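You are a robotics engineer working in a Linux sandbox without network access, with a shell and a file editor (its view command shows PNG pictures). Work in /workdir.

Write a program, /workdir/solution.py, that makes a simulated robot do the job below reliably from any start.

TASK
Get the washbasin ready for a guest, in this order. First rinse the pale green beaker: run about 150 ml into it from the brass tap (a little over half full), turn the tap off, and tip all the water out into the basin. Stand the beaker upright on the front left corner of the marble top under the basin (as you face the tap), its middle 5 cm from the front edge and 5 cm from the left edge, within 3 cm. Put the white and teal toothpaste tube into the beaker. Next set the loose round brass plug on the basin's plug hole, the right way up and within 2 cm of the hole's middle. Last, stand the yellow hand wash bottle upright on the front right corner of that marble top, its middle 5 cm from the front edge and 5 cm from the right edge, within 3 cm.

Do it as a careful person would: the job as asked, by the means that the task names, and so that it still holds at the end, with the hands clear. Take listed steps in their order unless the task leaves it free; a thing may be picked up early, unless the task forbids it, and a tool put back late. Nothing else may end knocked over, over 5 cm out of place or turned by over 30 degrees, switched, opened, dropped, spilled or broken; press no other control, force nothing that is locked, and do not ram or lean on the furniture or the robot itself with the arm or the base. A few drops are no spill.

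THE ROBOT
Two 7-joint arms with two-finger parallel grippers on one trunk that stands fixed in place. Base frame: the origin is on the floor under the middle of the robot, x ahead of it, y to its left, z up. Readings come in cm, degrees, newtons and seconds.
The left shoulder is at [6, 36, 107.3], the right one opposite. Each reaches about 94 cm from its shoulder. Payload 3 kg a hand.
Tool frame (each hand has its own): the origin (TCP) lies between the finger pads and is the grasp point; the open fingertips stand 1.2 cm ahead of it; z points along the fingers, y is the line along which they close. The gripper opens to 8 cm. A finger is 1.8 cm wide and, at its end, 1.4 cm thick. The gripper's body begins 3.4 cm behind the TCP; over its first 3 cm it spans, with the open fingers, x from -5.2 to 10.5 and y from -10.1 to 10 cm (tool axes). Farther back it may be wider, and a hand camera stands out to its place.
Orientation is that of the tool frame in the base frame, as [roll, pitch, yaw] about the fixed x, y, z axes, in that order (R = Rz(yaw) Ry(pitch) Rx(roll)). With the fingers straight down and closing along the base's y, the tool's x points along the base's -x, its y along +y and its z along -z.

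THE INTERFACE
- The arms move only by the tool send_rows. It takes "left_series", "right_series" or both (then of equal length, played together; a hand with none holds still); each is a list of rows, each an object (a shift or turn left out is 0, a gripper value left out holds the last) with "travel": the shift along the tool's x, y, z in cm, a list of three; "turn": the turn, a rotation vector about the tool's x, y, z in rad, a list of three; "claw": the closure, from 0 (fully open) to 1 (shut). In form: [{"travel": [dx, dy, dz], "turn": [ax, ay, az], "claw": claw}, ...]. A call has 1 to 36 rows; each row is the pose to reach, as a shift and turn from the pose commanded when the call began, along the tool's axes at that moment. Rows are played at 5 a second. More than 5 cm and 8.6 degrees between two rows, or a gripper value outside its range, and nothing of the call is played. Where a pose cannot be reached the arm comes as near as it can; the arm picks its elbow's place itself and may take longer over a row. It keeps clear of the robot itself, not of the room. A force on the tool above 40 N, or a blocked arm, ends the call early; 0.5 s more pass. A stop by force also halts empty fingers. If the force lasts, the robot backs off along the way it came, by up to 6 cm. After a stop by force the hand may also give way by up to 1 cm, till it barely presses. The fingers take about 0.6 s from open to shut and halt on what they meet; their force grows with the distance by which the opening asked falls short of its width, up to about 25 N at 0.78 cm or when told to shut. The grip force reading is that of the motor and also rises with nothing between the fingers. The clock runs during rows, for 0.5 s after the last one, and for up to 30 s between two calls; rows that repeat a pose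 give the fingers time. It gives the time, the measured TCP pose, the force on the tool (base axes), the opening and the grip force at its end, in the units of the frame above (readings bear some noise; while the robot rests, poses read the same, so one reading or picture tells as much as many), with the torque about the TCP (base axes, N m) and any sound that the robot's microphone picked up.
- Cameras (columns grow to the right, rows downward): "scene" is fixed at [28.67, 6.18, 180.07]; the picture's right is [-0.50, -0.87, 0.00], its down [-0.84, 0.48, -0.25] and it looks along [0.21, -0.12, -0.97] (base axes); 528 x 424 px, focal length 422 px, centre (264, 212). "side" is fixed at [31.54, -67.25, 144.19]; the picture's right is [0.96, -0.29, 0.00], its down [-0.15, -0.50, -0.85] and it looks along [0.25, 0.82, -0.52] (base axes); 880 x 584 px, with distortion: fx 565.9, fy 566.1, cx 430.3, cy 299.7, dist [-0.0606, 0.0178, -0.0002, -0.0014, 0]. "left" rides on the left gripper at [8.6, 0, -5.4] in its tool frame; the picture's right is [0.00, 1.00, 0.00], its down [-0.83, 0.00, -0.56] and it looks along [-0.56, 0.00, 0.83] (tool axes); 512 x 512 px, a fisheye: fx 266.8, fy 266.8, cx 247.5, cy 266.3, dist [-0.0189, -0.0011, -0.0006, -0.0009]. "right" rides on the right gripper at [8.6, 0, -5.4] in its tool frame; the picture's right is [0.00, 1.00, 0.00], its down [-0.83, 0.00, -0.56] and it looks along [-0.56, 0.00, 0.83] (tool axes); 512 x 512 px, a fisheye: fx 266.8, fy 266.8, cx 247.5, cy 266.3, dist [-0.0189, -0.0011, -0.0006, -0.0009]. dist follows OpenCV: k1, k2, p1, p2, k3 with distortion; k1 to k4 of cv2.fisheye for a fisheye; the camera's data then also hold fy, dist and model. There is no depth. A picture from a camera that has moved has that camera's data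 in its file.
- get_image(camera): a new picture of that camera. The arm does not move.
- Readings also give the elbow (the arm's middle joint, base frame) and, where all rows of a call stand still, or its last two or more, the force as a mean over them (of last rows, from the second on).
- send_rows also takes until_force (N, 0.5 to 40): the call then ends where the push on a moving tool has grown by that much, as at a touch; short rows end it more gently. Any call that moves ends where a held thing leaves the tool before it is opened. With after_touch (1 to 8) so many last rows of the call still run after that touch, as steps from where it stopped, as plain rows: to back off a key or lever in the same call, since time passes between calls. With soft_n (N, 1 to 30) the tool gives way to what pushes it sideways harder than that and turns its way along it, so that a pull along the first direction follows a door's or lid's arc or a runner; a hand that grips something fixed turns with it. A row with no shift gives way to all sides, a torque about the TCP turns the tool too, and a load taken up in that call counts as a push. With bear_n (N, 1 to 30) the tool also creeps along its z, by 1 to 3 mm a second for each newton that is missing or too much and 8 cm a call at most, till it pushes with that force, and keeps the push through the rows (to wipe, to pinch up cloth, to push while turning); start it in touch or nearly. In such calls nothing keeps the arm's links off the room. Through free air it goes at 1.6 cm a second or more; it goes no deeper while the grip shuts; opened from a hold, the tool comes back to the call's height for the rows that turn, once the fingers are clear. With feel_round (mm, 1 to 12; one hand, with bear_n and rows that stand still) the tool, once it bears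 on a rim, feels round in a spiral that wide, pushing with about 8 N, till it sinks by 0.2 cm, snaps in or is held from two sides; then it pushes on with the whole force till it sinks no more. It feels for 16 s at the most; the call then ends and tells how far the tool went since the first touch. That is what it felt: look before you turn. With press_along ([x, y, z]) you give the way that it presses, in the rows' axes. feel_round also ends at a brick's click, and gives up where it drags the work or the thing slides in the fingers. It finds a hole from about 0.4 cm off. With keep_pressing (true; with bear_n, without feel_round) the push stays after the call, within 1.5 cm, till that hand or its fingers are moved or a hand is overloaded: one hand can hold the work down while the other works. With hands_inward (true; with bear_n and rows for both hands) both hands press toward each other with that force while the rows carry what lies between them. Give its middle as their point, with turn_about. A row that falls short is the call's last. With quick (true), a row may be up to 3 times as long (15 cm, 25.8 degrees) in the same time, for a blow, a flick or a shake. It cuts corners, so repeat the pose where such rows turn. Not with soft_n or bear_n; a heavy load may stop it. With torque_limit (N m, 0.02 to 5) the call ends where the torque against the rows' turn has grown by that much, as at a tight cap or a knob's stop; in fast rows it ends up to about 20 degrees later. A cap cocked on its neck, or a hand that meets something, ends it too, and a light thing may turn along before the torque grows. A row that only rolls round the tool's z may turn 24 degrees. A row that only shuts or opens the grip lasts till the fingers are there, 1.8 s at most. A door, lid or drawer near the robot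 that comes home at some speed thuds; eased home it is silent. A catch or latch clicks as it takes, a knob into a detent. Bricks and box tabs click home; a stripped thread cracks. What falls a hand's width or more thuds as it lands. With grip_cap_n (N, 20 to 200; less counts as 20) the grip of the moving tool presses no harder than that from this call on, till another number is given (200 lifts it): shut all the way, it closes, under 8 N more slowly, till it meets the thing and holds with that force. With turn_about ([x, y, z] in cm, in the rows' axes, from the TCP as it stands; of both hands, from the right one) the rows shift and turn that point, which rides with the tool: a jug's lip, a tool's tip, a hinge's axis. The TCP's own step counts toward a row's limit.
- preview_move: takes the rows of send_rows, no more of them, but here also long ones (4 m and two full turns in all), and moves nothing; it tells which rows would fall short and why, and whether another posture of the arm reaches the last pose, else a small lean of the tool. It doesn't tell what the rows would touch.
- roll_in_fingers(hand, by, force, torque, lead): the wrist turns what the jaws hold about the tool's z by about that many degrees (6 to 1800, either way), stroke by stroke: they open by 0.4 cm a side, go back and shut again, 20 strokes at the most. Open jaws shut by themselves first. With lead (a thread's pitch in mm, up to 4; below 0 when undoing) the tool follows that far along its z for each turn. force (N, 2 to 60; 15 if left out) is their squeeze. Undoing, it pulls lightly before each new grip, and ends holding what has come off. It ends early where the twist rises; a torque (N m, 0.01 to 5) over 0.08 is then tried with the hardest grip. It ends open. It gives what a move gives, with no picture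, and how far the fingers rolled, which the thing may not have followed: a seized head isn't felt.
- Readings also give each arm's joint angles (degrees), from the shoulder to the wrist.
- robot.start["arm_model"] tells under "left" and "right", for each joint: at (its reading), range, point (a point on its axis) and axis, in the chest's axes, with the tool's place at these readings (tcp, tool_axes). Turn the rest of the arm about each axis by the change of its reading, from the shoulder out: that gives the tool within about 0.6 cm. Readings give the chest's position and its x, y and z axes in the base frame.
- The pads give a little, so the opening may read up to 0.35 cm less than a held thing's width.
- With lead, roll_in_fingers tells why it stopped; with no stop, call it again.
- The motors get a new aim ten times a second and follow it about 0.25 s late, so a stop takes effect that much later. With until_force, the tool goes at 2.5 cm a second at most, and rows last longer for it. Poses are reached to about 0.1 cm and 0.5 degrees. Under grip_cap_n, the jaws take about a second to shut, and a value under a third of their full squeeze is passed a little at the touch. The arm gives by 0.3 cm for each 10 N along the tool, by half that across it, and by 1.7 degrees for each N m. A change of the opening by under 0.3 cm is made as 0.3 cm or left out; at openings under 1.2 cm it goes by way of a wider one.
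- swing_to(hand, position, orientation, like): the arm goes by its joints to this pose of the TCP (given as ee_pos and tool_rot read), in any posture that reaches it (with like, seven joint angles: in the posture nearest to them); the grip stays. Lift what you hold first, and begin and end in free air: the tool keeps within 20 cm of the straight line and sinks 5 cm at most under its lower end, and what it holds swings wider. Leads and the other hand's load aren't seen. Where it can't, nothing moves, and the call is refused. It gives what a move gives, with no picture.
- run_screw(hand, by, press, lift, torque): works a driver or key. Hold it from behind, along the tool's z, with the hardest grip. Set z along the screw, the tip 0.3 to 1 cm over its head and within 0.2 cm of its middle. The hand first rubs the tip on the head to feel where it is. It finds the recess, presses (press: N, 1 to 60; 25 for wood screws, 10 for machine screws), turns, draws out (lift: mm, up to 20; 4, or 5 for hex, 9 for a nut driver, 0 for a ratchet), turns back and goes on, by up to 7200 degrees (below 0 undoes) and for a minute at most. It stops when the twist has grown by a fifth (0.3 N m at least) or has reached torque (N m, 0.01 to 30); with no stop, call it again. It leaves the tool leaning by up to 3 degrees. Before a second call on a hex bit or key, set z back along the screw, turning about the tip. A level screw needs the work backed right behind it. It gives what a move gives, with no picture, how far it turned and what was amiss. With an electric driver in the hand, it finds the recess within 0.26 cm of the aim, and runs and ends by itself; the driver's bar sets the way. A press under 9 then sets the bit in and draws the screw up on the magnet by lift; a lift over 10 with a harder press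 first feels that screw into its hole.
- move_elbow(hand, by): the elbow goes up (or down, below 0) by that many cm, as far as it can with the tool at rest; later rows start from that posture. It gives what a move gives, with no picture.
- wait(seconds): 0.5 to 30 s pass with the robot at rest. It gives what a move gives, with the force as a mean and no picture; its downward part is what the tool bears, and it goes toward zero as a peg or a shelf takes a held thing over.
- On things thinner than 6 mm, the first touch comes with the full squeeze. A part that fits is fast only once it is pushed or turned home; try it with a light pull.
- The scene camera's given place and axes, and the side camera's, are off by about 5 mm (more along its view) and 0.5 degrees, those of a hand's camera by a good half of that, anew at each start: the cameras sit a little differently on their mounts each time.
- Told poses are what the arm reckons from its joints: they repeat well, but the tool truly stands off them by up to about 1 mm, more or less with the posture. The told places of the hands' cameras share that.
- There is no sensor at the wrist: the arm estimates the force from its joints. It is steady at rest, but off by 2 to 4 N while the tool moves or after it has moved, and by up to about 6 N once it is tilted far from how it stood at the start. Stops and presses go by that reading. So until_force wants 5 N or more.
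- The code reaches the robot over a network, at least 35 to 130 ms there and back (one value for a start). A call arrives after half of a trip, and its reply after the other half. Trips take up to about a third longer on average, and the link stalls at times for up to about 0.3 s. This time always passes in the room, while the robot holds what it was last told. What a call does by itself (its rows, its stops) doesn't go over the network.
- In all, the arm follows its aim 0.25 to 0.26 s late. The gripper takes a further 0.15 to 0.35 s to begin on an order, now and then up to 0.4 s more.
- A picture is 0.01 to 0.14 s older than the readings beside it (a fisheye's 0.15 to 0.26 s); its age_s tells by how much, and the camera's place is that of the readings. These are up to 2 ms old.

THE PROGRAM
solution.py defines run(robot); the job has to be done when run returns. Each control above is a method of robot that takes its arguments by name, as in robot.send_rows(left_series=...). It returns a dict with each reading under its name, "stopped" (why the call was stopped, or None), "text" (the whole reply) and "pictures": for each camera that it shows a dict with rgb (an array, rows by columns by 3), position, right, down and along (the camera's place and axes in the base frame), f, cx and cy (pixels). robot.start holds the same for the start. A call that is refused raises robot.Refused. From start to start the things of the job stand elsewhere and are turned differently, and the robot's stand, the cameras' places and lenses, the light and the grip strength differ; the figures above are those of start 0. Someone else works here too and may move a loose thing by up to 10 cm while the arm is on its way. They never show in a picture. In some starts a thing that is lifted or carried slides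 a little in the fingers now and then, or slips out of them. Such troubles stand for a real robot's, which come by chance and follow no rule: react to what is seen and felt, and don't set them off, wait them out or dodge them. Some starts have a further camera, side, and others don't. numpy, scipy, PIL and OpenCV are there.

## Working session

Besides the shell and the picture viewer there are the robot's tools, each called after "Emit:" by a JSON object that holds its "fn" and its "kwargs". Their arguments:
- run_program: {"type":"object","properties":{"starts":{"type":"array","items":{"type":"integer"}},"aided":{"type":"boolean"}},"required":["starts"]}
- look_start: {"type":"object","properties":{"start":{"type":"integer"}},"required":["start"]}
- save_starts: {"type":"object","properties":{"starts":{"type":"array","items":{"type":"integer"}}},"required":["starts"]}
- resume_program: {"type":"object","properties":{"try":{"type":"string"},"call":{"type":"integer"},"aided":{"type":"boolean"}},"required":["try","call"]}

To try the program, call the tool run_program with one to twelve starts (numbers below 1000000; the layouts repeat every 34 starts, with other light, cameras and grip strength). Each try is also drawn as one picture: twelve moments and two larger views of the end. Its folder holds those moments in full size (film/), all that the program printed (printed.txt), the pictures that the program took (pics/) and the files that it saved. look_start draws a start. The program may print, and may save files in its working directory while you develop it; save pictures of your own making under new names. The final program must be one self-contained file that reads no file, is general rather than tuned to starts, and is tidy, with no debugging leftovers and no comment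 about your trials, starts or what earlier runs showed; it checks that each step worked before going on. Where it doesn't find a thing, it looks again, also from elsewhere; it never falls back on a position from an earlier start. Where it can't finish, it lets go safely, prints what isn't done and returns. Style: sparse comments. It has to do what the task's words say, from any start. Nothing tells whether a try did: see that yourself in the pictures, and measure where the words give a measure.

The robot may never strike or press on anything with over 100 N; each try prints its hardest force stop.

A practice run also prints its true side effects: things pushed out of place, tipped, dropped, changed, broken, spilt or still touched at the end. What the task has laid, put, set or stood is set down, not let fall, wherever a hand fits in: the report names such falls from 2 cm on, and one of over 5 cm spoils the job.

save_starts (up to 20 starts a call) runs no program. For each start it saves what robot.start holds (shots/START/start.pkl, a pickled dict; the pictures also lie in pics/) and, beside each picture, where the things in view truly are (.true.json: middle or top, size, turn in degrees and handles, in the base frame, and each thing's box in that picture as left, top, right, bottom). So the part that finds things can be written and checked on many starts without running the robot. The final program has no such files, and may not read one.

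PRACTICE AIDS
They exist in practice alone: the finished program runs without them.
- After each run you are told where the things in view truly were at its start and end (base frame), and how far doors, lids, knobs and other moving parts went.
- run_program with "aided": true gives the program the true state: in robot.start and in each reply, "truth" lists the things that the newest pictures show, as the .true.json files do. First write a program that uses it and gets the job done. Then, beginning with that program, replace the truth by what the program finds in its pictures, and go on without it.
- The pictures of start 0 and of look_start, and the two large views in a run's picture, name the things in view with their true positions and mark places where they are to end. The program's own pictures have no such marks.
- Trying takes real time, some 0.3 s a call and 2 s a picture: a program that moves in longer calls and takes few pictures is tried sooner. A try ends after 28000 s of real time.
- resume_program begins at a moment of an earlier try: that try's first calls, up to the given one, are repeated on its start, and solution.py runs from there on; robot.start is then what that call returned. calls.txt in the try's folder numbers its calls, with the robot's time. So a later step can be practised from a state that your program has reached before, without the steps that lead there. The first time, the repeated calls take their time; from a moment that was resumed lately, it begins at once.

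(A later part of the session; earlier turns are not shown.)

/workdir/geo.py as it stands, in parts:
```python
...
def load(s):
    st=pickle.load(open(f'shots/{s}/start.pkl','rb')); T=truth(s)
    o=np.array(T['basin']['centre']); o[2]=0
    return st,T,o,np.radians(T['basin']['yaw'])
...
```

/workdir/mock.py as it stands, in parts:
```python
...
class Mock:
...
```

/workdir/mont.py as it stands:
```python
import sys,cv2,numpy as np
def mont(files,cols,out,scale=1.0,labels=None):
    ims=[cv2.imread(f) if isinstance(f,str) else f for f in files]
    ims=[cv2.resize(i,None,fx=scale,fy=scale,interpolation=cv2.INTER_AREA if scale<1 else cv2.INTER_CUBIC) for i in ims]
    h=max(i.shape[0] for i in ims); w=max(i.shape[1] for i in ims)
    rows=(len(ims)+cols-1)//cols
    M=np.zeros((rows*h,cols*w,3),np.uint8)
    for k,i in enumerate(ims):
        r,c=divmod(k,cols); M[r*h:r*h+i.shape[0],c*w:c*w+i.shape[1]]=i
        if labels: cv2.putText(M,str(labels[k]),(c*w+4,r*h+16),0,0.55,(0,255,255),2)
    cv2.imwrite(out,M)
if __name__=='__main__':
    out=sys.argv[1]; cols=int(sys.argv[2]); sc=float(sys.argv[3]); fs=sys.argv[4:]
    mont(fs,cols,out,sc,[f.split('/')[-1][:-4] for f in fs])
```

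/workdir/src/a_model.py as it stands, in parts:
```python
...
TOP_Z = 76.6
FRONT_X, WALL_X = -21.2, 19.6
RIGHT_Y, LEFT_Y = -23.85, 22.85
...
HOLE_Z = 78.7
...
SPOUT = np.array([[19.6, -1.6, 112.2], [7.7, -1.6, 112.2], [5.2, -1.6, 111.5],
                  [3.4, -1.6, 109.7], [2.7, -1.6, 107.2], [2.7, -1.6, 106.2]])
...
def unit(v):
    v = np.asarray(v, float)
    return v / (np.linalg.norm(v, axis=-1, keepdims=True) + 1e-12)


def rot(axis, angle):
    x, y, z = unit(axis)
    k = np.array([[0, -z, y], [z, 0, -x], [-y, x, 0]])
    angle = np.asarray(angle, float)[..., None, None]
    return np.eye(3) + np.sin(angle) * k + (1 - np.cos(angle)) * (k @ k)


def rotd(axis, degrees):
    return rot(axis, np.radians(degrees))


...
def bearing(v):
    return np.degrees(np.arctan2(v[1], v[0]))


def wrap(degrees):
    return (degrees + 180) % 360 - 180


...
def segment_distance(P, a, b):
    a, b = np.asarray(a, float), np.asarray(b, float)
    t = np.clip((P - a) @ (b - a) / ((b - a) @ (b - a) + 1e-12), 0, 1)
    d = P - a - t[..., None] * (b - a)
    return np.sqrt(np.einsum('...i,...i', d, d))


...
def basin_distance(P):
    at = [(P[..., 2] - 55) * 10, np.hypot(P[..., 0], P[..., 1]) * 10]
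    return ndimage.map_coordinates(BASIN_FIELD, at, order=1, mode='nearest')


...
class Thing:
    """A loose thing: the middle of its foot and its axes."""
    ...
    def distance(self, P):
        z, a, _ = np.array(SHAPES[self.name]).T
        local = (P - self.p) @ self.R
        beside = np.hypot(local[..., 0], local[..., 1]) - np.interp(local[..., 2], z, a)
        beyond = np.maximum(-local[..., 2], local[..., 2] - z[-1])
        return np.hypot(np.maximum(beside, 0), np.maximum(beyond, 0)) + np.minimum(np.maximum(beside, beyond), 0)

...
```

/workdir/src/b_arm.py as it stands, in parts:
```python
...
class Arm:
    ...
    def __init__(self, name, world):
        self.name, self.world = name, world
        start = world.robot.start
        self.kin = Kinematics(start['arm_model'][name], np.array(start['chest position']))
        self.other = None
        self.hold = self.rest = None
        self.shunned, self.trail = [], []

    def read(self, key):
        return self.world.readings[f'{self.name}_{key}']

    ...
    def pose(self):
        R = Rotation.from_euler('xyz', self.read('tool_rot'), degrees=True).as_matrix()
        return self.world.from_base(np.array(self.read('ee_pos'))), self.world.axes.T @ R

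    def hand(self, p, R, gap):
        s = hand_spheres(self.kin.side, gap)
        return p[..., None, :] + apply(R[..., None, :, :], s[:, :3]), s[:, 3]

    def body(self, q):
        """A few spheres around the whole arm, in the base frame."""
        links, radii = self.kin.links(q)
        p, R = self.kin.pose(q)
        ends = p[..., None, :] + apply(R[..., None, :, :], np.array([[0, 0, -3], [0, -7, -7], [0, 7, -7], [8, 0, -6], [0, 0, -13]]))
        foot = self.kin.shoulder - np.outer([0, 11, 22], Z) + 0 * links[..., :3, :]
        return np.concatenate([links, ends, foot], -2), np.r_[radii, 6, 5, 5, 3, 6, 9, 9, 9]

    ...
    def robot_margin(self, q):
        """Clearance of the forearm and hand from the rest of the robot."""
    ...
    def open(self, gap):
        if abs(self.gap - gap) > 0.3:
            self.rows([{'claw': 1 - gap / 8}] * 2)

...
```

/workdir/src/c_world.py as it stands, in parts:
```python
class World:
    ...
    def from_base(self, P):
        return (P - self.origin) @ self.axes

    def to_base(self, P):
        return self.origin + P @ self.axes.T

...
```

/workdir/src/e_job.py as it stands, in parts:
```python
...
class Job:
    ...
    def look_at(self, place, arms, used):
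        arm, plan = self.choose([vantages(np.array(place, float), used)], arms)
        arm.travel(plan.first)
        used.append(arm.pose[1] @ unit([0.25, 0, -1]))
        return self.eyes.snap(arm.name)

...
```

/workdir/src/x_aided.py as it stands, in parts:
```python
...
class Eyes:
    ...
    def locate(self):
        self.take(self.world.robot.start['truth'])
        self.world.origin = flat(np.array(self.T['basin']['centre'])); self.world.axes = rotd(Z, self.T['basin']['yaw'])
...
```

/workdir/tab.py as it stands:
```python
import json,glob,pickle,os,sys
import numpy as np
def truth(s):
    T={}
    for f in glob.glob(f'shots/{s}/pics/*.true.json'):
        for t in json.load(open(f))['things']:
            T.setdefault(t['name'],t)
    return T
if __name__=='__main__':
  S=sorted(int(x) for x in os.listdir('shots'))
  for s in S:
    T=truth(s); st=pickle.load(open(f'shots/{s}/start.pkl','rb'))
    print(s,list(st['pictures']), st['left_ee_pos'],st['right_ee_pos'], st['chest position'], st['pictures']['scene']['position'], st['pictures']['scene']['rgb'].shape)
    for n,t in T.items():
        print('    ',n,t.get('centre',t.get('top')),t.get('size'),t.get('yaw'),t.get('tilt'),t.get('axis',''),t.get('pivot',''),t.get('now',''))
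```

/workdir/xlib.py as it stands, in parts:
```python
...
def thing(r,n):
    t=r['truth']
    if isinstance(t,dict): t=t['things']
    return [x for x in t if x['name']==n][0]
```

```bash
cd /workdir; for s in 24 25 28; do echo == $s; grep -B3 'SLID' runs/013_start$s/log.txt | grep -v plan | cut -c1-140 | sed 's/q \[[^]]*\]//' | head -24; done
```

```text
== 24
#69 147.0 carry<rinse r [-5.3 -3.4 99.1]  F [1.1, 1.8, 0.4] gap 6.68 24.0    
#70 149.2 carry<rinse r [ 1.5 -1.8 98.9]  F [0.3, 2.0, -2.0] gap 6.68 24.3    
SLID beaker [0.  0.1 0.6] 5 0
--
#113 229.6 pour<rinse r [ -7.7  -3.8 103. ]  F [0.3, 1.9, 0.1] gap 6.65 23.2    
#114 231.7 pour<rinse r [ -7.8  -3.8 101. ]  F [1.1, 0.8, -0.8] gap 6.65 23.3    
#115 233.9 pour<rinse r [-7.3 -2.8 98.6]  F [1.0, 2.7, 0.2] gap 6.65 22.4    
SLID beaker [0.3 0.  1.1] 3 0
--
#117 237.1 set_down<stand_beaker r [-8.1  4.9 99.2]  F [0.3, 1.5, -0.8] gap 6.65 23.3    
#118 241.4 set_down<stand_beaker r [-16.8  17.7  99.1]  F [1.6, 1.3, -1.6] gap 6.65 22.7    
#119 245.4 set_down<stand_beaker r [-16.7  17.8  85.1]  F [1.3, 2.2, -0.1] gap 6.65 23.2    
SLID beaker [0.3 0.1 1.1] 3 0
--
#142 289.7 set_down<move_over_rim<put_tube r [ -9.1   0.6 107.4]  F [-0.6, -0.1, -1.9] gap 1.23 25.9    
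#143 294.5 set_down<move_over_rim<put_tube r [-16.3  18.2 107.5]  F [0.7, -0.7, -1.0] gap 1.23 26.3    
#144 296.8 set_down<move_over_rim<put_tube r [-16.2  18.2 101.8]  F [0.3, -1.1, -0.9] gap 1.01 26.3    
SLID tube [-0. -0. -1.] 1 0
== 25
#143 288.0 carry<move_over_rim<put_tube r [-16.4 -19.5  91.8]  F [0.7, -1.3, -2.8] gap 1.28 0.3    
#144 290.0 carry<move_over_rim<put_tube r [-14.5 -16.3  91.8]  F [0.8, -2.1, -2.5] gap 0.86 44.4    
#145 295.0 carry<move_over_rim<put_tube r [-14.4 -16.3 107.4]  F [-0.3, 0.3, -5.6] gap 0.86 43.7    
SLID tube [ 0.6  0.  -1.4] 3 0
--
#147 300.2 set_down<move_over_rim<put_tube r [ -9.1   0.5 107.4]  F [0.0, -0.2, -1.7] gap 0.86 44.0    
#148 304.9 set_down<move_over_rim<put_tube r [-16.   17.8 107.4]  F [1.6, -0.4, -3.8] gap 0.76 43.7    
#149 307.1 set_down<move_over_rim<put_tube r [-16.   17.8 101.9]  F [-0.1, -0.5, -2.9] gap 0.76 43.7    
SLID tube [ 0.6 -0.1 -1.8] 3 0
--
#187 367.8 carry<move_over_rim<set_plug r [-10.6 -18.8  81.1]  F [2.7, 0.5, -2.9] gap 1.62 43.8    
#188 370.0 carry<move_over_rim<set_plug r [-14.4 -16.3  81. ]  F [3.8, 1.6, -3.0] gap 1.62 44.0    
#189 375.0 carry<move_over_rim<set_plug r [-14.3 -16.3  96.7]  F [0.4, -0.2, -3.2] gap 1.6 43.9    
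SLID plug [ 0.1  0.1 -0.1] 4 0
== 28
#93 193.8 pour<rinse r [ -7.4  -1.1 100.3]  F [0.3, 0.4, -0.9] gap 6.9 30.2    
#94 196.0 pour<rinse r [-7.9 -1.6 98.6]  F [0.1, 0.6, -1.0] gap 6.84 28.9    
#95 198.4 pour<rinse r [-7.8 -1.4 96.6]  F [-0.6, -0.6, -1.0] gap 6.84 28.8    
SLID beaker [ 0.2 -0.1  0.7] 1 0
--
#97 202.5 set_down<stand_beaker r [ -7.9   5.3 101.2]  F [-1.5, -0.5, -1.9] gap 6.84 28.8    
#98 206.7 set_down<stand_beaker r [-16.8  18.  101. ]  F [-0.9, -0.4, -2.2] gap 6.84 29.0    
#99 211.3 set_down<stand_beaker r [-16.8  18.1  86.8]  F [-0.4, -0.4, -1.3] gap 6.84 29.1    
SLID beaker [ 0.1 -0.   0.8] 1 0
```

```bash
cd /workdir; cat > t7.py <<'E'
from dbg import *
import pickle,glob
rows=[]
for d in sorted(glob.glob('runs/013_start*')):
    n=int(d.split('start')[1]); L,P=pickle.load(open(d+'/xlog.pkl','rb'))
    j=S.Job(Mock(n)); j.eyes.locate()
    for c,k,q0,r in L:
        if c in('swing_to','send_rows'):
            j.world.readings.update(r); h=k.get('hand') or ('left' if 'left_series' in k else 'right'); a=getattr(j,h)
            dq=np.abs(np.array(k['like'])-r[h+'_joint angles']).max() if c=='swing_to' else 0
            rows.append((n,h,c[:5],round(float(a.robot_margin(a.q)),1),round(dq),np.round(r[h+'_joint angles']).astype(int).tolist()))
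R=[r for r in rows if r[0]!=16]
print(len(R),'swings',sum(r[2]=='swing' for r in R))
for r in sorted(R,key=lambda r:r[3])[:8]: print(r)
print()
for r in sorted(R,key=lambda r:-r[5][3])[:8]: print(r)
print()
for r in sorted(R,key=lambda r:-r[4])[:10]: print(r)
print()
for r in [r for r in rows if r[0]==16][22:32]: print(r)
E
python3 t7.py
```

```text
1617 swings 681
(4, 'right', 'swing', 1.8, 1, [75, 68, -2, 50, -66, 93, -59])
(33, 'left', 'swing', 2.4, 1, [-42, -38, 52, 153, -144, 18, -181])
(33, 'right', 'swing', 2.5, 2, [29, 42, 61, 131, -123, 89, -40])
(33, 'left', 'send_', 2.5, 0, [-41, -38, 51, 153, -144, 17, -182])
(28, 'left', 'send_', 2.6, 0, [-88, -63, 92, 130, 156, 24, -97])
(33, 'right', 'send_', 2.6, 0, [31, 49, 53, 124, -131, 86, -40])
(4, 'left', 'send_', 2.9, 0, [14, 30, 2, 94, 138, 28, -149])
(5, 'left', 'send_', 3.1, 0, [-92, -44, 107, 115, 143, 41, -114])

(25, 'right', 'swing', 6.4, 2, [-30, 68, 91, 167, -133, 85, 113])
(33, 'left', 'swing', 6.9, 1, [30, -52, -9, 166, -59, 79, -85])
(33, 'left', 'swing', 5.8, 1, [8, -44, 2, 166, -92, 58, -105])
(33, 'left', 'swing', 5.2, 1, [-33, -27, 23, 166, -154, 14, -147])
(33, 'left', 'swing', 5.8, 1, [8, -44, 2, 166, -91, 58, -105])
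(33, 'left', 'swing', 6.9, 2, [29, -52, -9, 166, -60, 79, -84])
(33, 'left', 'swing', 7.1, 1, [-12, -36, 13, 165, -123, 36, -126])
(33, 'left', 'swing', 5.2, 0, [-34, -27, 24, 165, -155, 14, -146])

(24, 'left', 'swing', 27.6, 15, [-44, 1, 42, 117, 17, 74, -128])
(24, 'left', 'swing', 15.8, 12, [-2, 0, 5, 126, 110, 44, -116])
(18, 'right', 'swing', 22.6, 11, [24, 3, 7, 141, 65, 20, -62])
(24, 'left', 'swing', 24.9, 10, [-32, -4, 16, 142, 30, 55, -93])
(7, 'left', 'swing', 27.3, 10, [-21, 0, 18, 113, 9, 79, -89])
(18, 'right', 'swing', 23.4, 9, [11, 2, 16, 119, 10, 50, 38])
(18, 'left', 'swing', 29.2, 9, [-15, 6, 9, 103, 8, 82, -92])
(24, 'right', 'swing', 20.6, 9, [19, 0, 23, 129, -57, 78, -12])
(24, 'right', 'swing', 19.8, 9, [44, -3, 3, 137, -43, 61, -1])
(31, 'left', 'swing', 29.2, 9, [-15, 5, 9, 104, 8, 82, -92])

(16, 'left', 'swing', 13.9, 1, [-29, -35, -1, 130, 0, 95, 1])
(16, 'left', 'swing', 13.7, 1, [-24, -32, 11, 135, 27, 76, -14])
(16, 'left', 'swing', 12.9, 1, [-20, -29, 24, 140, 54, 57, -28])
(16, 'left', 'swing', 11.5, 2, [-19, -27, 39, 144, 83, 40, -43])
(16, 'left', 'swing', 11.2, 1, [-14, -24, 50, 149, 110, 22, -57])
(16, 'left', 'swing', 10.4, 4, [-11, -23, 65, 154, 136, 4, -68])
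(16, 'left', 'swing', 8.2, 6, [-10, -23, 66, 162, 142, -5, -73])
(16, 'left', 'swing', 6.0, 8, [-9, -24, 67, 166, 142, -9, -71])
(16, 'left', 'swing', 4.8, 8, [-8, -24, 67, 168, 143, -11, -70])
(16, 'left', 'send_', 3.9, 0, [-6, -23, 67, 170, 144, -14, -69])
```

```bash
cd /workdir; cat > data.py <<'E'
import pickle,glob,numpy as np,cv2
from geo import *
from mont import mont
def pics(d):
    L,P=pickle.load(open(f'runs/{d}/xlog.pkl','rb')); return P
def bgr(p): return np.ascontiguousarray(p['rgb'][:,:,::-1])
E
python3 - <<'E'
from data import *
ims=[];lab=[]
for s in (5,16,18,33):
    P=pics(f'013_start{s}')
    for n,c,p,t,r,ch in P:
        if 'survey' in ch and c!='side':
            im=bgr(p)
            ims.append(im[:350] if c!='scene' else cv2.resize(im,None,fx=.82,fy=.82)); lab.append(f'{s} {c}')
mont(ims,4,'v/a.png',0.9,lab)
E
```

```text
(no output)
```

View /workdir/v/a.png

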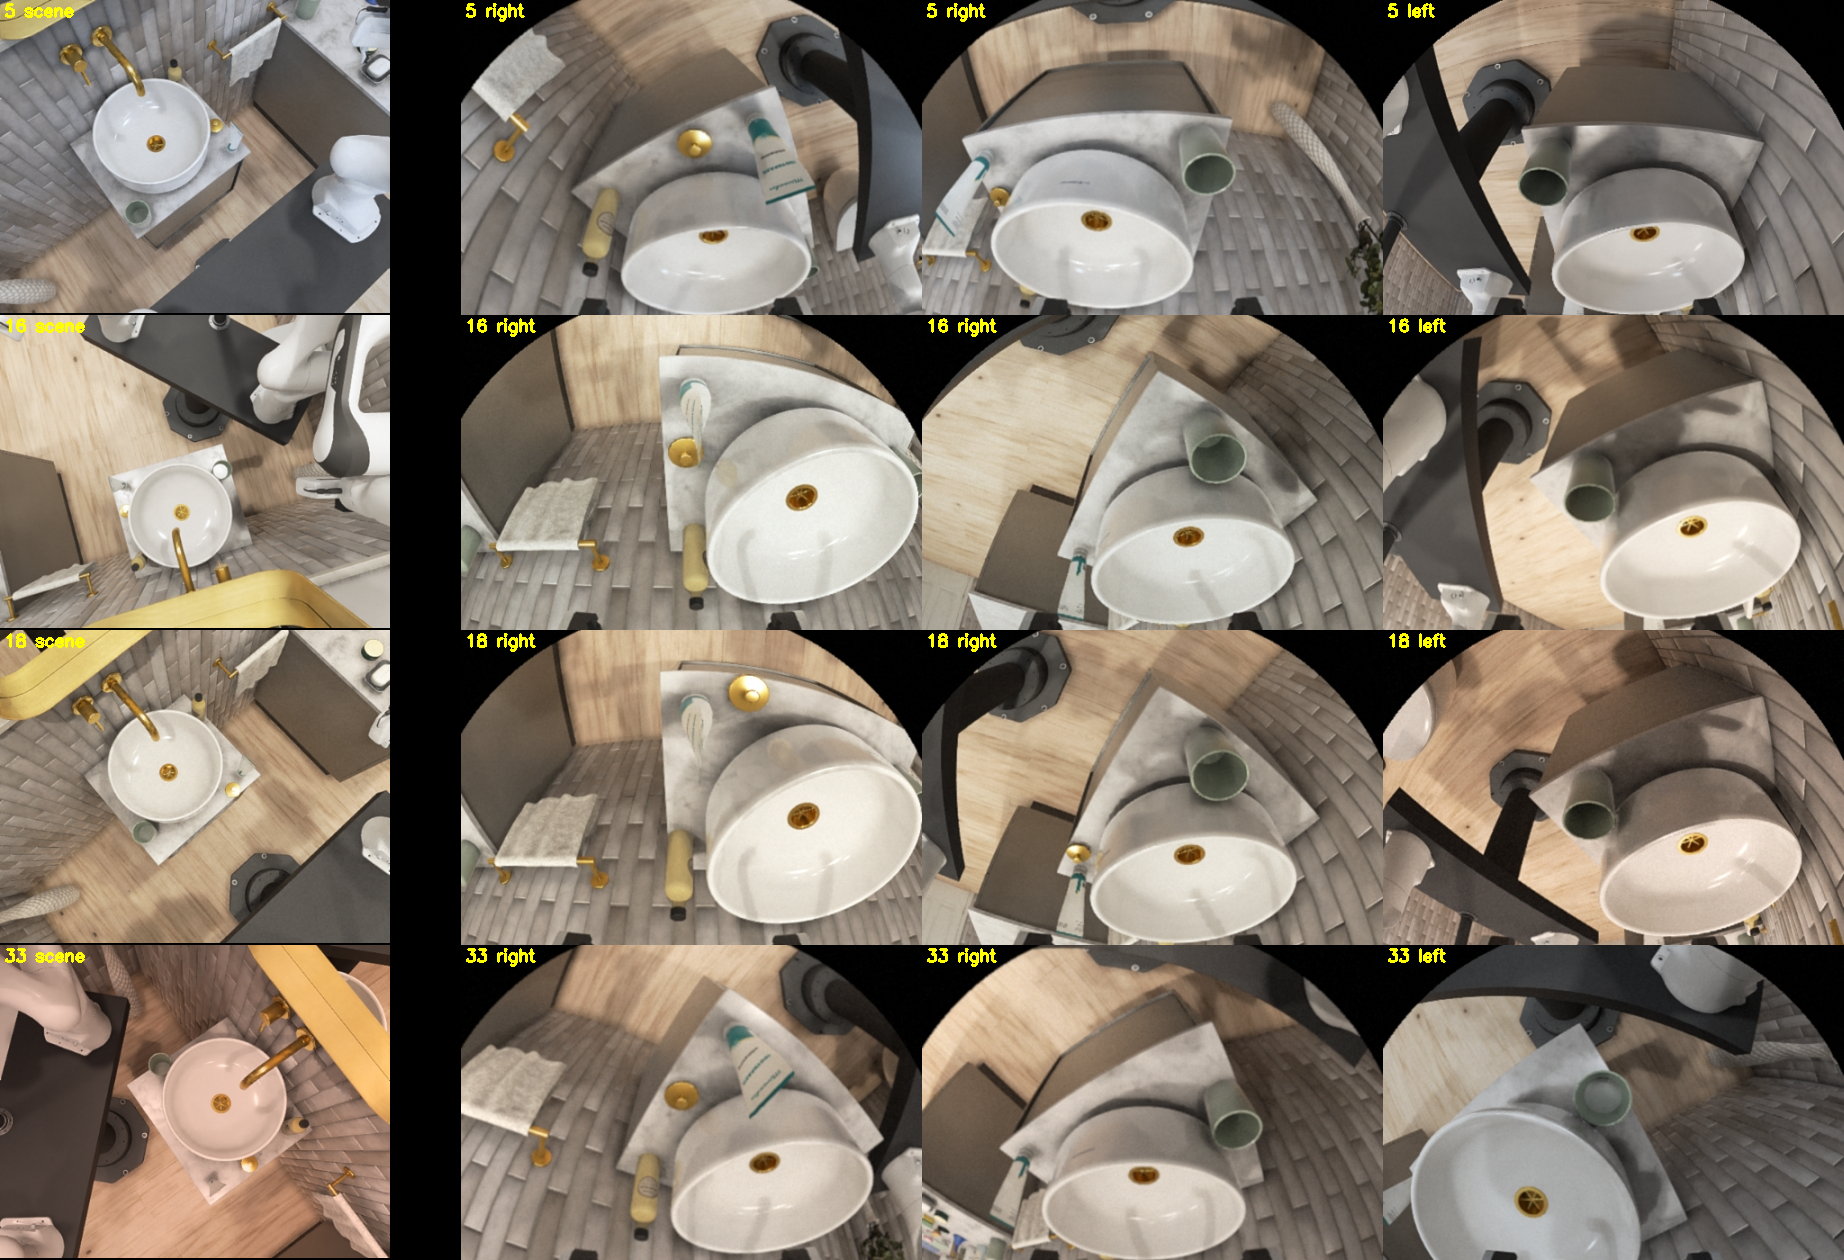

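```bash
cd /workdir; cat >> data.py <<'E'
NAME={'beaker': 'rinsing beaker', 'tube': 'toothpaste tube', 'plug': 'basin plug', 'bottle': 'hand wash bottle'}
def tdict(t):
    return {x['name']:x for x in (t['things'] if isinstance(t,dict) else t or [])}
E
python3 - <<'E'
from data import *
ims=[];lab=[]
for s,name,want,fov in ((5,'tube','survey',22),(33,'tube','survey',22),(5,'tube','confirm',22),(9,'tube','in_hand',22),(5,'plug','confirm',9),(9,'plug','confirm',9),(18,'bottle','confirm',22),(5,'bottle','survey',22),(5,'beaker','confirm',14),(25,'beaker','confirm',14)):
    P=pics(f'013_start{s}'); k=0
    for n,c,p,t,r,ch in P:
        T=tdict(t)
        if want in ch and c in('left','right') and NAME[name] in T and (want=='survey' or any(name in x for x in ch) or name=='beaker'):
            v=look_at(p,T[NAME[name]]['centre'],fov,400); ims.append(bgr(v)); lab.append(f'{s} {n}'); k+=1
            if k==2: break
mont(ims,5,'v/a.png',0.9,lab)
cv2.imwrite('v/b.png',np.hstack([bgr(P[i][2]) for i in (9,10,11)]))
E
```

```text
(no output)
```

View /workdir/v/a.png

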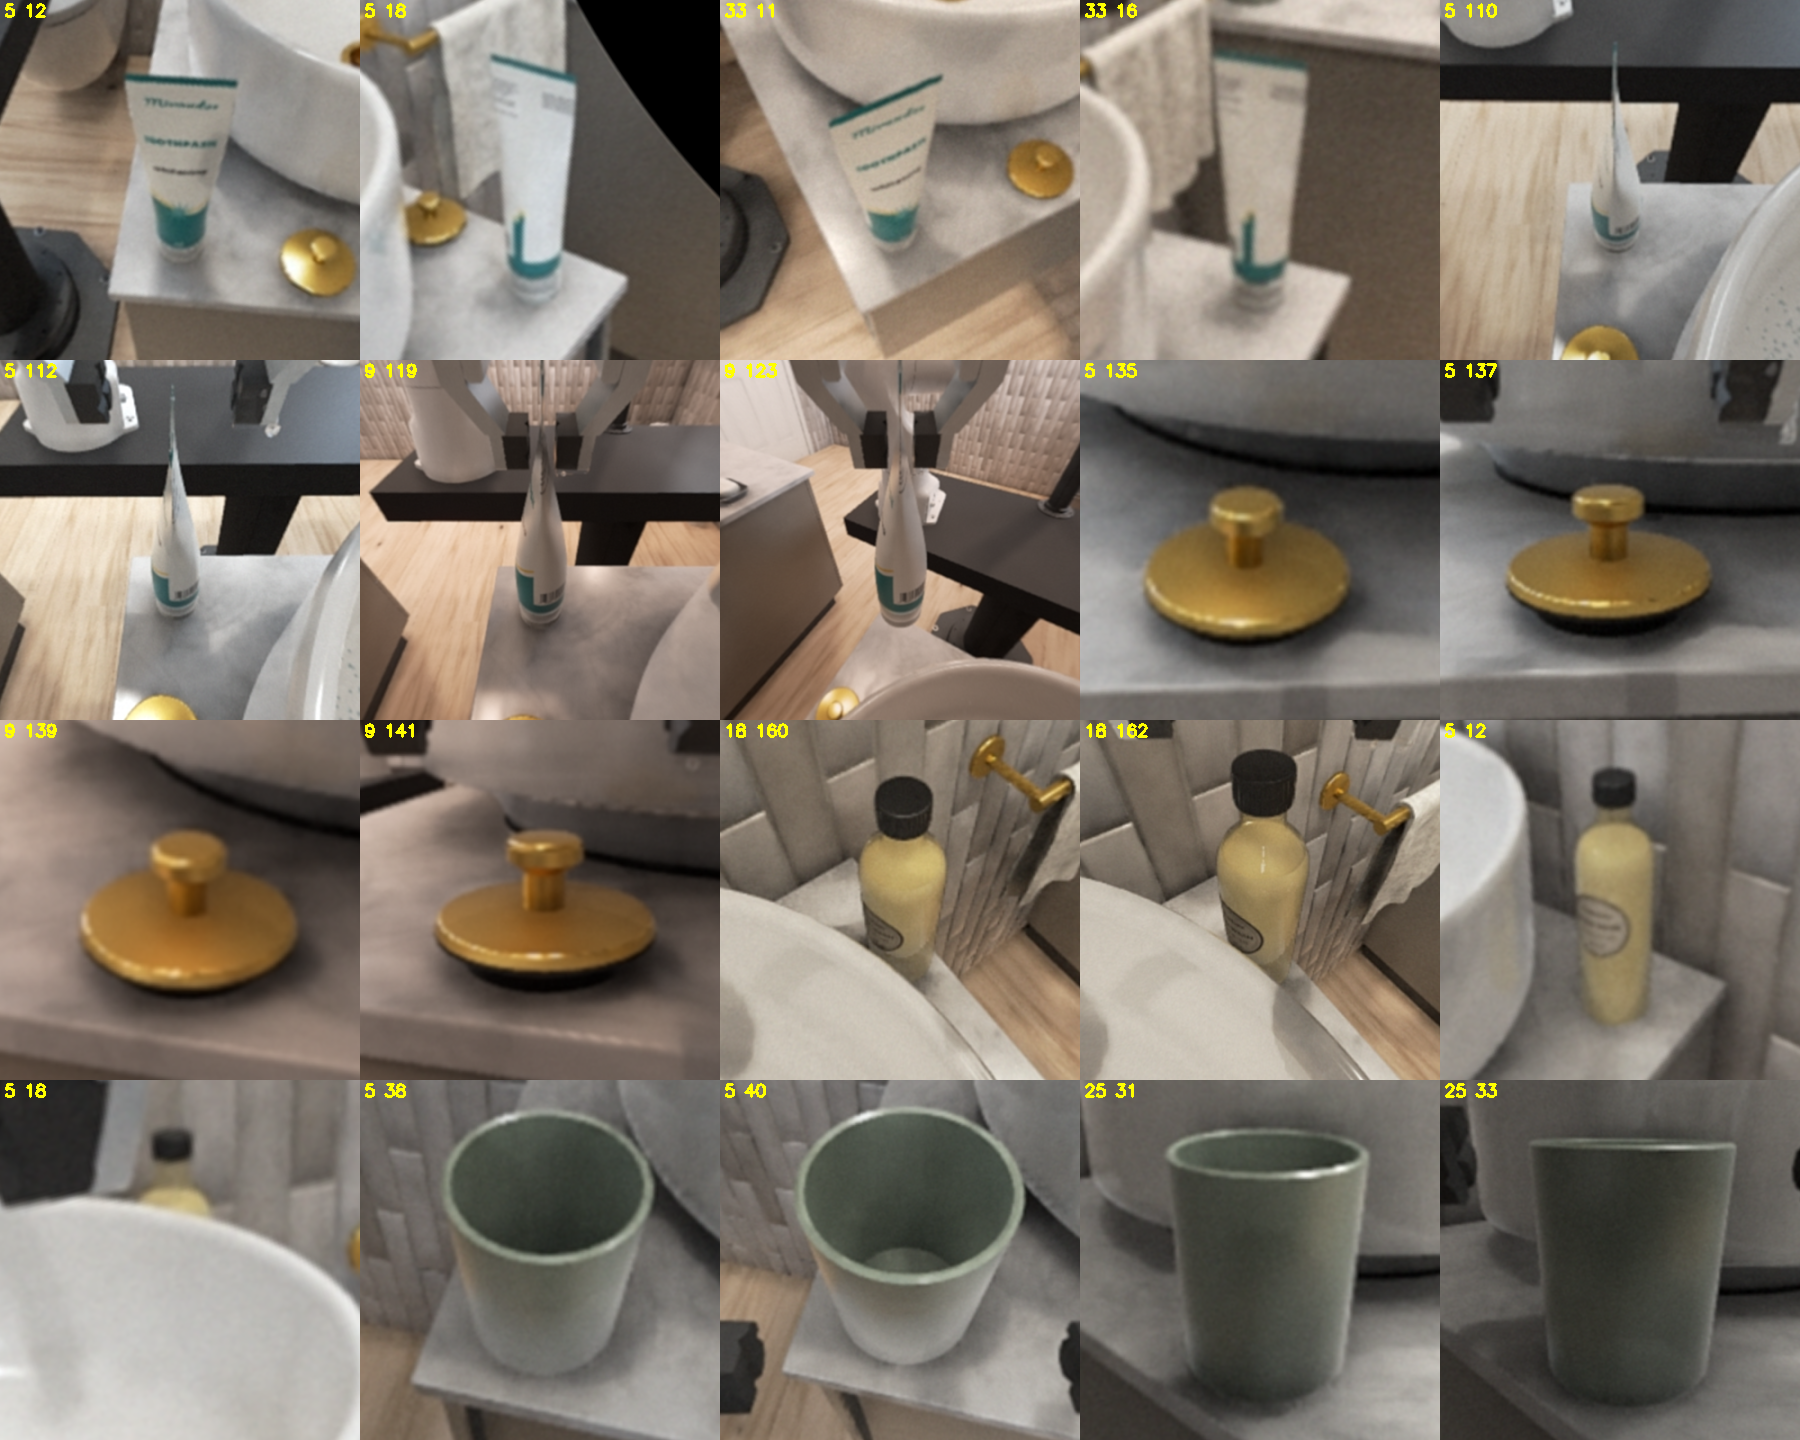

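View /workdir/v/b.png

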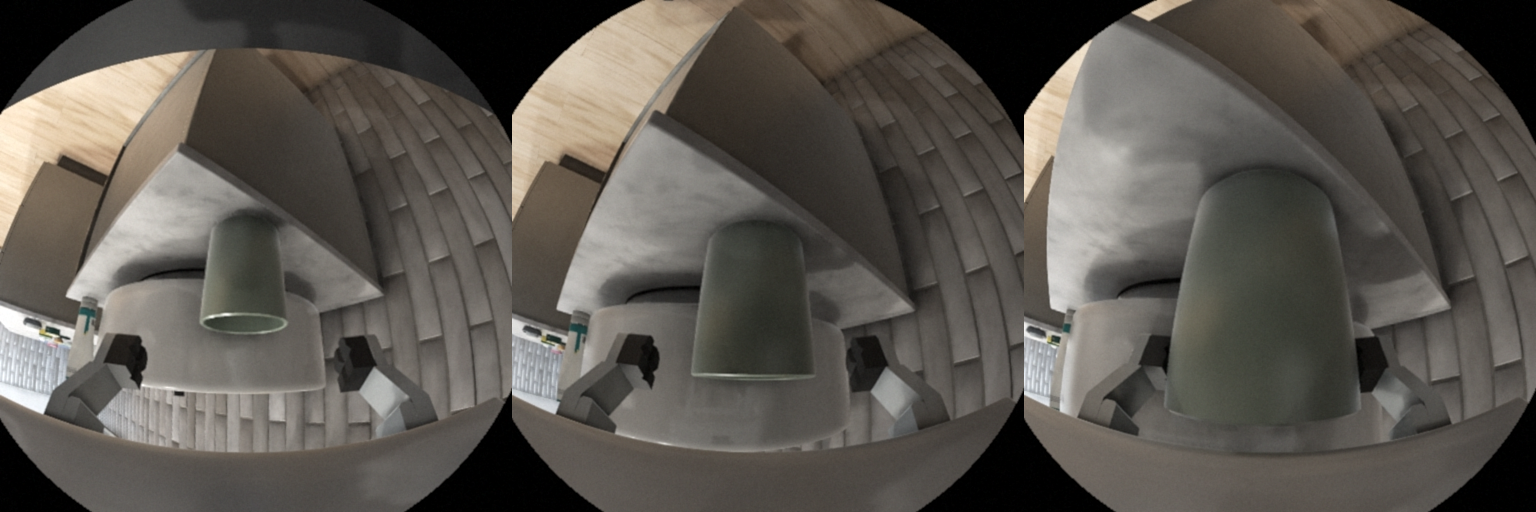

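```bash
cd /workdir; cat > src/c_eyes1.py <<'E'


def circle(radius, height, count=48):
    t = np.linspace(0, 2 * np.pi, count + 1)
    P = np.stack([radius * np.cos(t), radius * np.sin(t), height + 0 * t], -1)
    return np.stack([P[:-1], P[1:]], 1)


def pieces(a, b, pitch):
    P = np.linspace(a, b, int(np.linalg.norm(np.subtract(b, a)) / pitch) + 2)
    return np.stack([P[:-1], P[1:]], 1)


def mesh(rings, around, pitch):
    """Vertices (level, around, 3) of a body through rings of height, half width and half thickness."""
    rings = np.array([(*ring, ring[-1])[:3] for ring in rings], float)
    rings = np.vstack([pieces(a, b, pitch)[:, 0] for a, b in zip(rings, rings[1:])] + [rings[-1:]])
    z, a, b = rings.T[:, :, None]
    t = np.linspace(0, 2 * np.pi, around, endpoint=False)
    return np.stack([a * np.cos(t), b * np.sin(t), z + 0 * t], -1)


def faces(V):
    """Middles and outward normals, as long as the areas, of a mesh's faces."""
    W = np.roll(V, -1, 1)
    return (V[1:] + V[:-1] + W[1:] + W[:-1]) / 4, np.cross(W[1:] - V[:-1], V[1:] - W[:-1]) * np.sign(1) / 2


def silhouette(V, eye):
    """The edges of a mesh between faces turned toward and away from the eye."""
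    middle, normal = faces(V)
    seen = np.einsum('...i,...i', normal, eye - middle) > 0
    rings = np.stack([V, np.roll(V, -1, 1)], 2)[1:-1][seen[1:] != seen[:-1]]
    return np.concatenate([rings, np.stack([V[:-1], V[1:]], 2)[seen != np.roll(seen, 1, 1)]])


BASIN_MESH = mesh([(78.2, 0), (78.2, 15.5), (80.8, 16.9), (84, 17.35), (90.7, 17.8), (91.05, 17.65), (91.2, 17.3), (91.2, 0)], 72, 1.5)


def furniture_edges(eye):
    """Pieces of the washbasin's outlines that show from a place, in the vanity frame."""
    basin = silhouette(BASIN_MESH, eye)
    edges = [basin[basin[:, :, 2].min(1) > 82], circle(DRAIN_R, HOLE_Z, 20)]
    for a, b, outside in (((FRONT_X, RIGHT_Y), (FRONT_X, LEFT_Y), eye[0] < FRONT_X),
                          ((FRONT_X, RIGHT_Y), (WALL_X - 3, RIGHT_Y), eye[1] < RIGHT_Y),
                          ((FRONT_X, LEFT_Y), (WALL_X - 3, LEFT_Y), eye[1] > LEFT_Y)):
        edges.append(pieces((*a, TOP_Z - 1.2 * outside), (*b, TOP_Z - 1.2 * outside), 1.5))
    for a, b in zip(SPOUT, SPOUT[1:]):
        side = unit(np.cross(b - a, eye - a)) * SPOUT_R
        edges += [pieces(a + s, b + s, 1.5) for s in (side, -side)]
    return np.concatenate(edges)


DRAIN_R, SPOUT_R = 3.2, 1.1


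class View:
    """A picture with its camera's geometry and the colours and edges read off it."""

    def __init__(self, eyes, camera, picture):
        self.eyes, self.camera, self.lens = eyes, camera, picture
        self.axes = np.array([picture['right'], picture['down'], picture['along']], float)
        self.place = np.array(picture['position'], float)
        self.rgb = cv2.GaussianBlur(np.asarray(picture['rgb'], np.float32), (0, 0), 0.8)
        r, g, b = np.log(self.rgb + 12).transpose(2, 0, 1)
        tones = [(r + g + b) / 3, cv2.GaussianBlur(r - g, (0, 0), 0.7) * 1.5, cv2.GaussianBlur(g - b, (0, 0), 0.7) * 1.2]
        gx, gy = (np.stack([cv2.Sobel(tone, cv2.CV_32F, *order, scale=1 / 8) for tone in tones]) for order in ((1, 0), (0, 1)))
        self.structure = np.stack([(gx * gx).sum(0), (gx * gy).sum(0), (gy * gy).sum(0)], -1)
        self.free = self.unmasked()

    def unmasked(self):
        """Which pixels show the room rather than the robot or the lens's edge."""
        free = np.ones(self.rgb.shape[:2], np.uint8)
        for arm in self.eyes.arms:
            centres, radii = arm.body(arm.q)
            if arm.name == self.camera:
                centres, radii = (part[:8] for part in arm.hand(*arm.kin.pose(arm.q), arm.gap))
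                rows, columns = np.indices(free.shape)
                a, b = (columns - self.lens['cx']) / self.lens['f'], (rows - self.lens['cy']) / self.lens['f']
                free[(np.hypot(a, b) > 1.0) | (b > 0.66 - 0.23 * a ** 2)] = 0
            for centre, radius in zip((centres - self.place) @ self.axes.T, radii):
                if centre[2] > radius:
                    u = unit(np.cross(centre, Y))
                    rim = centre + radius * circle(1.05, 0, 12)[:, 0] @ [u, unit(np.cross(centre, u)), Z]
                    cv2.fillConvexPoly(free, np.clip(self.pixels(rim), -9999, 9999).astype(np.int32), 0)
        free[:2], free[-2:], free[:, :2], free[:, -2:] = 0, 0, 0, 0
        return free.astype(np.float32)

    def pixels(self, C):
        """Pixels of points in the camera's axes."""
        lens, (x, y, z) = self.lens, np.moveaxis(C, -1, 0)
        k = lens.get('dist')
        if lens.get('model') == 'fisheye':
            r = np.sqrt(x * x + y * y) + 1e-9
            t = np.minimum(np.arctan2(r, z), 1.5)
            t2 = t * t
            gain = t * (1 + t2 * (k[0] + t2 * (k[1] + t2 * (k[2] + t2 * k[3])))) / r
            a, b = x * gain, y * gain
        else:
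            a, b = x / np.maximum(z, 1e-3), y / np.maximum(z, 1e-3)
            if k is not None:
                r2 = np.minimum(a * a + b * b, 1.5)
                gain = 1 + r2 * (k[0] + r2 * (k[1] + r2 * k[4]))
                a, b = a * gain + 2 * k[2] * a * b + k[3] * (r2 + 2 * a * a), b * gain + 2 * k[3] * a * b + k[2] * (r2 + 2 * b * b)
        return np.stack([lens['cx'] + lens['f'] * a, lens['cy'] + lens.get('fy', lens['f']) * b], -1)

    def project_base(self, P, mount=None):
        mount = self.eyes.mounts[self.camera] if mount is None else mount
        return self.pixels(((P - self.place) @ self.axes.T - mount[:3]) @ Rotation.from_rotvec(mount[3:]).as_matrix())

    def project(self, P):
        return self.project_base(self.eyes.world.to_base(P))

    @property
    def eye(self):
        return self.eyes.world.from_base(self.place + self.eyes.mounts[self.camera][:3] @ self.axes)

    def sample(self, image, uv):
        points = np.clip(uv, -9, 4000).reshape(-1, 2).astype(np.float32)
        padded = np.resize(points, (len(points) // 1024 + 1, 1024, 2))
        values = cv2.remap(image, padded, None, cv2.INTER_LINEAR)
        return values.reshape(-1, *image.shape[2:])[:len(points)].reshape(*uv.shape[:-1], *image.shape[2:])

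    def contrast(self, uv, normal):
        """How sharply the picture changes across a direction, less than along it."""
        xx, xy, yy = np.moveaxis(self.sample(self.structure, uv), -1, 0)
        a, b = normal[..., 0], normal[..., 1]
        across = np.maximum(xx * a * a + 2 * xy * a * b + yy * b * b, 0)
        return np.maximum(np.sqrt(across) - np.sqrt(np.maximum(xx + yy - across, 0)), 0)

    def visible(self, P, things=()):
        rays = P[..., None, :] + unit(self.eye - P)[..., None, :] * np.r_[1.5:22:1.0, 22:45:2.0][:, None]
        nearer = np.linalg.norm(rays - P[..., None, :], axis=-1) < np.linalg.norm(self.eye - P, axis=-1, keepdims=True)
        room = np.min([basin_distance(rays) + 0.1] + [thing.distance(rays) for thing in things], axis=0)
        return ~((room < 0) & nearer).any(-1) & (self.sample(self.free, self.project(P)) > 0.99)


def normals(ends):
    """Middles, unit normals and lengths of pieces of line in a picture."""
    along = ends[..., 1, :] - ends[..., 0, :]
    length = np.sqrt(np.einsum('...i,...i', along, along)) + 1e-9
    return ends.mean(-2), along[..., ::-1] * [1, -1] / length[..., None], length


class Eyes:
    def __init__(self, world, left, right):
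        self.world, self.arms = world, (left, right)
        self.mounts = {camera: np.zeros(6) for camera in world.robot.start['pictures']}

    def align(self, views, reaches):
        """Fit the vanity's place and the cameras' small mounting errors to the edges in some pictures."""
        world, cameras = self.world, list(self.mounts)
        spread = np.concatenate([[0.2] * 3 + [0.004] * 3 if camera in ('left', 'right') else [0.4] * 3 + [0.007] * 3 for camera in cameras])
        for reach in reaches:
            matches = []
            for view in views:
                edges = furniture_edges(view.eye)
                edges = edges[view.visible(edges.mean(1), world.things.values())]
                uv, normal, _ = normals(view.project(edges))
                steps = np.arange(-reach, reach + 0.1, 0.25)
                contrast = view.contrast(uv[:, None] + steps[:, None] * normal[:, None], normal[:, None])
                best = np.argmax(contrast * np.exp(-0.5 * (steps / reach) ** 2), axis=1)
                strength = contrast[np.arange(len(best)), best]
                weight = np.minimum(strength / 0.03, 1) * (np.abs(steps[best]) < reach)
                matches.append((view, edges.mean(1), uv + steps[best, None] * normal, normal, weight))

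            def misfit(x):
                mounts = dict(zip(cameras, (x[3:] * spread).reshape(-1, 6)))
                errors = np.concatenate([weight * ((view.project_base(P @ rotd(Z, x[2]).T + [x[0], x[1], 0], mounts[view.camera]) - uv)
                                                   * normal).sum(1) for view, P, uv, normal, weight in matches])
                scale = max(0.6, reach / 4)
                return np.r_[np.sign(errors) * np.sqrt(np.log1p((errors / scale) ** 2)) * 0.5, x[3:]]

            start = np.r_[world.origin[:2], bearing(world.axes[:, 0]), np.concatenate(list(self.mounts.values())) / spread]
            x = least_squares(misfit, start, max_nfev=8, diff_step=None).x
            world.origin, world.axes = np.r_[x[:2], 0], rotd(Z, x[2])
            self.mounts.update(zip(cameras, (x[3:] * spread).reshape(-1, 6)))
        self.matches = matches
        return np.mean(np.concatenate([weight * (np.abs(((view.project(P) - uv) * normal).sum(1)) < 1) for view, P, uv, normal, weight in matches]))
E
cat > ev.py <<'E'
# offline replay of recorded pictures through the perception
import sys,os,importlib.util,time,pickle,glob
os.environ['OMP_NUM_THREADS']='1'; os.environ['OPENBLAS_NUM_THREADS']='1'
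import numpy as np,cv2
cv2.setNumThreads(1)
from data import *
np.set_printoptions(precision=2,suppress=True,linewidth=200)
src=''.join(open('src/'+f).read() for f in ('a_model.py','b_arm.py','c_world.py',os.environ.get('EYES','c_eyes.py'),'d_task.py','e_job.py'))
fn='/tmp/ev_solution_%d.py'%os.getpid(); open(fn,'w').write(src)
spec=importlib.util.spec_from_file_location('S',fn); S=importlib.util.module_from_spec(spec); sys.modules['S']=S; spec.loader.exec_module(S)
class Rob:
    class Refused(Exception): pass
class Rec:
    "a recorded run"
    def __init__(s,d):
        s.name=d; s.P=pics(d); s.n=int(d.split('start')[1])
        rob=Rob(); rob.start=dict(s.P[0][4]); rob.start['pictures']={c:p for n,c,p,t,r,ch in s.P if n==0}
        s.job=S.Job(rob); s.w=s.job.world; s.e=s.job.eyes
        st,T,o,y=load(s.n%34); s.o=o; s.yaw=np.degrees(y); s.Rv=S.rot(S.Z,y); s.T0=T
    def true_frame(s): s.w.origin=s.o.copy(); s.w.axes=s.Rv.copy()
    def view(s,i):
        n,c,p,t,r,ch=s.P[i]; s.w.readings.update(r); v=S.View(s.e,c,p); v.truth=tdict(t); v.chain=ch; v.no=n; v.readings=r; return v
    def idx(s,f): return [i for i,x in enumerate(s.P) if f(x[0],x[1],x[5])]
    def true_thing(s,T,name):
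        t=T.get(NAME[name])
        if not t: return None
        c=s.w.from_base(np.array(t['centre'])); c[2]-={'beaker':4.4,'tube':8.25,'plug':1.5,'bottle':8.4}[name]
        return S.Thing(name,c,s.w.axes.T@S.rotd(S.Z,t['yaw']))
    def frame_error(s): return np.r_[(s.w.origin-s.o)[:2],S.wrap(S.bearing(s.w.axes[:,0])-s.yaw)]
def overlay(v,edges,scale=2,col=(0,0,255),im=None):
    if im is None:
        im=bgr(v.lens).copy(); im[v.free==0]//=2; im=cv2.resize(im,None,fx=scale,fy=scale,interpolation=cv2.INTER_CUBIC)
    for u in v.project(np.asarray(edges).reshape(-1,2,3).mean(1)):
        if np.abs(u).max()<3000: cv2.circle(im,tuple(int(x) for x in ((u+.5)*scale-.5)*16),14,col,-1,cv2.LINE_AA,4)
    return im
RUNS=[os.path.basename(d) for d in sorted(glob.glob('runs/013_*'),key=lambda d:int(d.split('start')[1]))]
E
cat > t8.py <<'E'
from ev import *
for d in RUNS:
    r=Rec(d); r.true_frame()
    V=[r.view(i) for i in r.idx(lambda n,c,ch:n==0 or 'survey' in ch)]
    for n in NAME: r.w.things[n]=r.true_thing(r.T0,n)
    t=time.time(); q=r.e.align(V,[6,4,2.5,2])
    print(d,'%.2f'%q,r.frame_error(),{c:(m[:3],np.degrees(m[3:])) for c,m in r.e.mounts.items() if c in('left','right')},round(time.time()-t,1))
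    if r.n==5:
        ims=[]
        for v in V[4:]+V[1:2]:
            E=S.furniture_edges(v.eye); ims.append(overlay(v,E[v.visible(E.mean(1),r.w.things.values())],1.3)[:666,:700])
        mont(ims,3,'v/a.png')
E
EYES=c_eyes1.py python3 t8.py | sed 's/array//g'
```

```text
013_start4 0.87 [0.04 0.04 0.1 ] {'right': (([-0.1 ,  0.26,  0.02]), ([-0.53,  0.15, -0.05])), 'left': (([0.09, 0.11, 0.2 ]), ([-0.04, -0.1 ,  0.15]))} 0.7
013_start5 0.86 [ 0.02  0.11 -0.04] {'right': (([-0.1 ,  0.1 , -0.58]), ([-0.27, -0.05, -0.1 ])), 'left': (([-0.02,  0.1 , -0.26]), ([-0.07,  0.06,  0.03]))} 0.7
013_start7 0.86 [0.06 0.04 0.06] {'right': (([-0.02,  0.1 ,  0.07]), ([-0.35,  0.31,  0.03])), 'left': (([0.03, 0.09, 0.09]), ([-0.19,  0.1 , -0.04]))} 0.7
013_start9 0.87 [ 0.03 -0.08  0.11] {'right': (([-0.09, -0.23,  0.29]), ([-0.13,  0.35,  0.07])), 'left': (([-0.06, -0.04, -0.74]), ([ 0.09, -0.11,  0.13]))} 0.8
013_start16 0.85 [-0.02  0.09  0.3 ] {'right': (([-0.1,  0.4, -0.1]), ([-0.06,  0.26,  0.1 ])), 'left': (([-0.15,  0.05, -0.07]), ([-0.  ,  0.18, -0.04]))} 0.7
013_start18 0.89 [-0.09 -0.08  0.19] {'right': (([-0.28, -0.08,  0.34]), ([-0.05,  0.31, -0.46])), 'left': (([ 0.07, -0.09,  0.18]), ([-0.11,  0.16, -0.09]))} 0.7
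013_start23 0.89 [-0.06  0.01  0.07] {'right': (([ 0.1 ,  0.  , -0.02]), ([-0.39, -0.13,  0.12])), 'left': (([-0.28, -0.23,  0.03]), ([-0.01,  0.22, -0.35]))} 0.7
013_start24 0.87 [-0.11 -0.21  0.1 ] {'right': (([-0.27, -0.02, -0.04]), ([-0.03,  0.01, -0.18])), 'left': (([0.01, 0.01, 0.21]), ([-0.05, -0.23,  0.16]))} 0.7
013_start25 0.87 [-0.01  0.21  0.26] {'right': (([-0.01,  0.08,  0.4 ]), ([ 0.05,  0.28, -0.17])), 'left': (([ 0.21, -0.12,  0.02]), ([-0.1 ,  0.35, -0.28]))} 0.7
013_start28 0.87 [0.04 0.14 0.13] {'right': (([ 0.19, -0.03,  0.47]), ([-0.06, -0.11, -0.11])), 'left': (([ 0.07, -0.16,  0.36]), ([ 0.01,  0.33, -0.09]))} 0.7
013_start31 0.85 [-0.12 -0.03  0.12] {'right': (([0.01, 0.14, 0.13]), ([-0.37,  0.03, -0.1 ])), 'left': (([0.03, 0.03, 0.02]), ([-0.13, -0.02, -0.38]))} 0.7
013_start33 0.89 [ 0.06  0.22 -0.06] {'right': (([-0.14,  0.09,  0.65]), ([-0.22, -0.36,  0.12])), 'left': (([ 0.21, -0.1 , -0.28]), ([-0.14,  0.15,  0.23]))} 0.7
```

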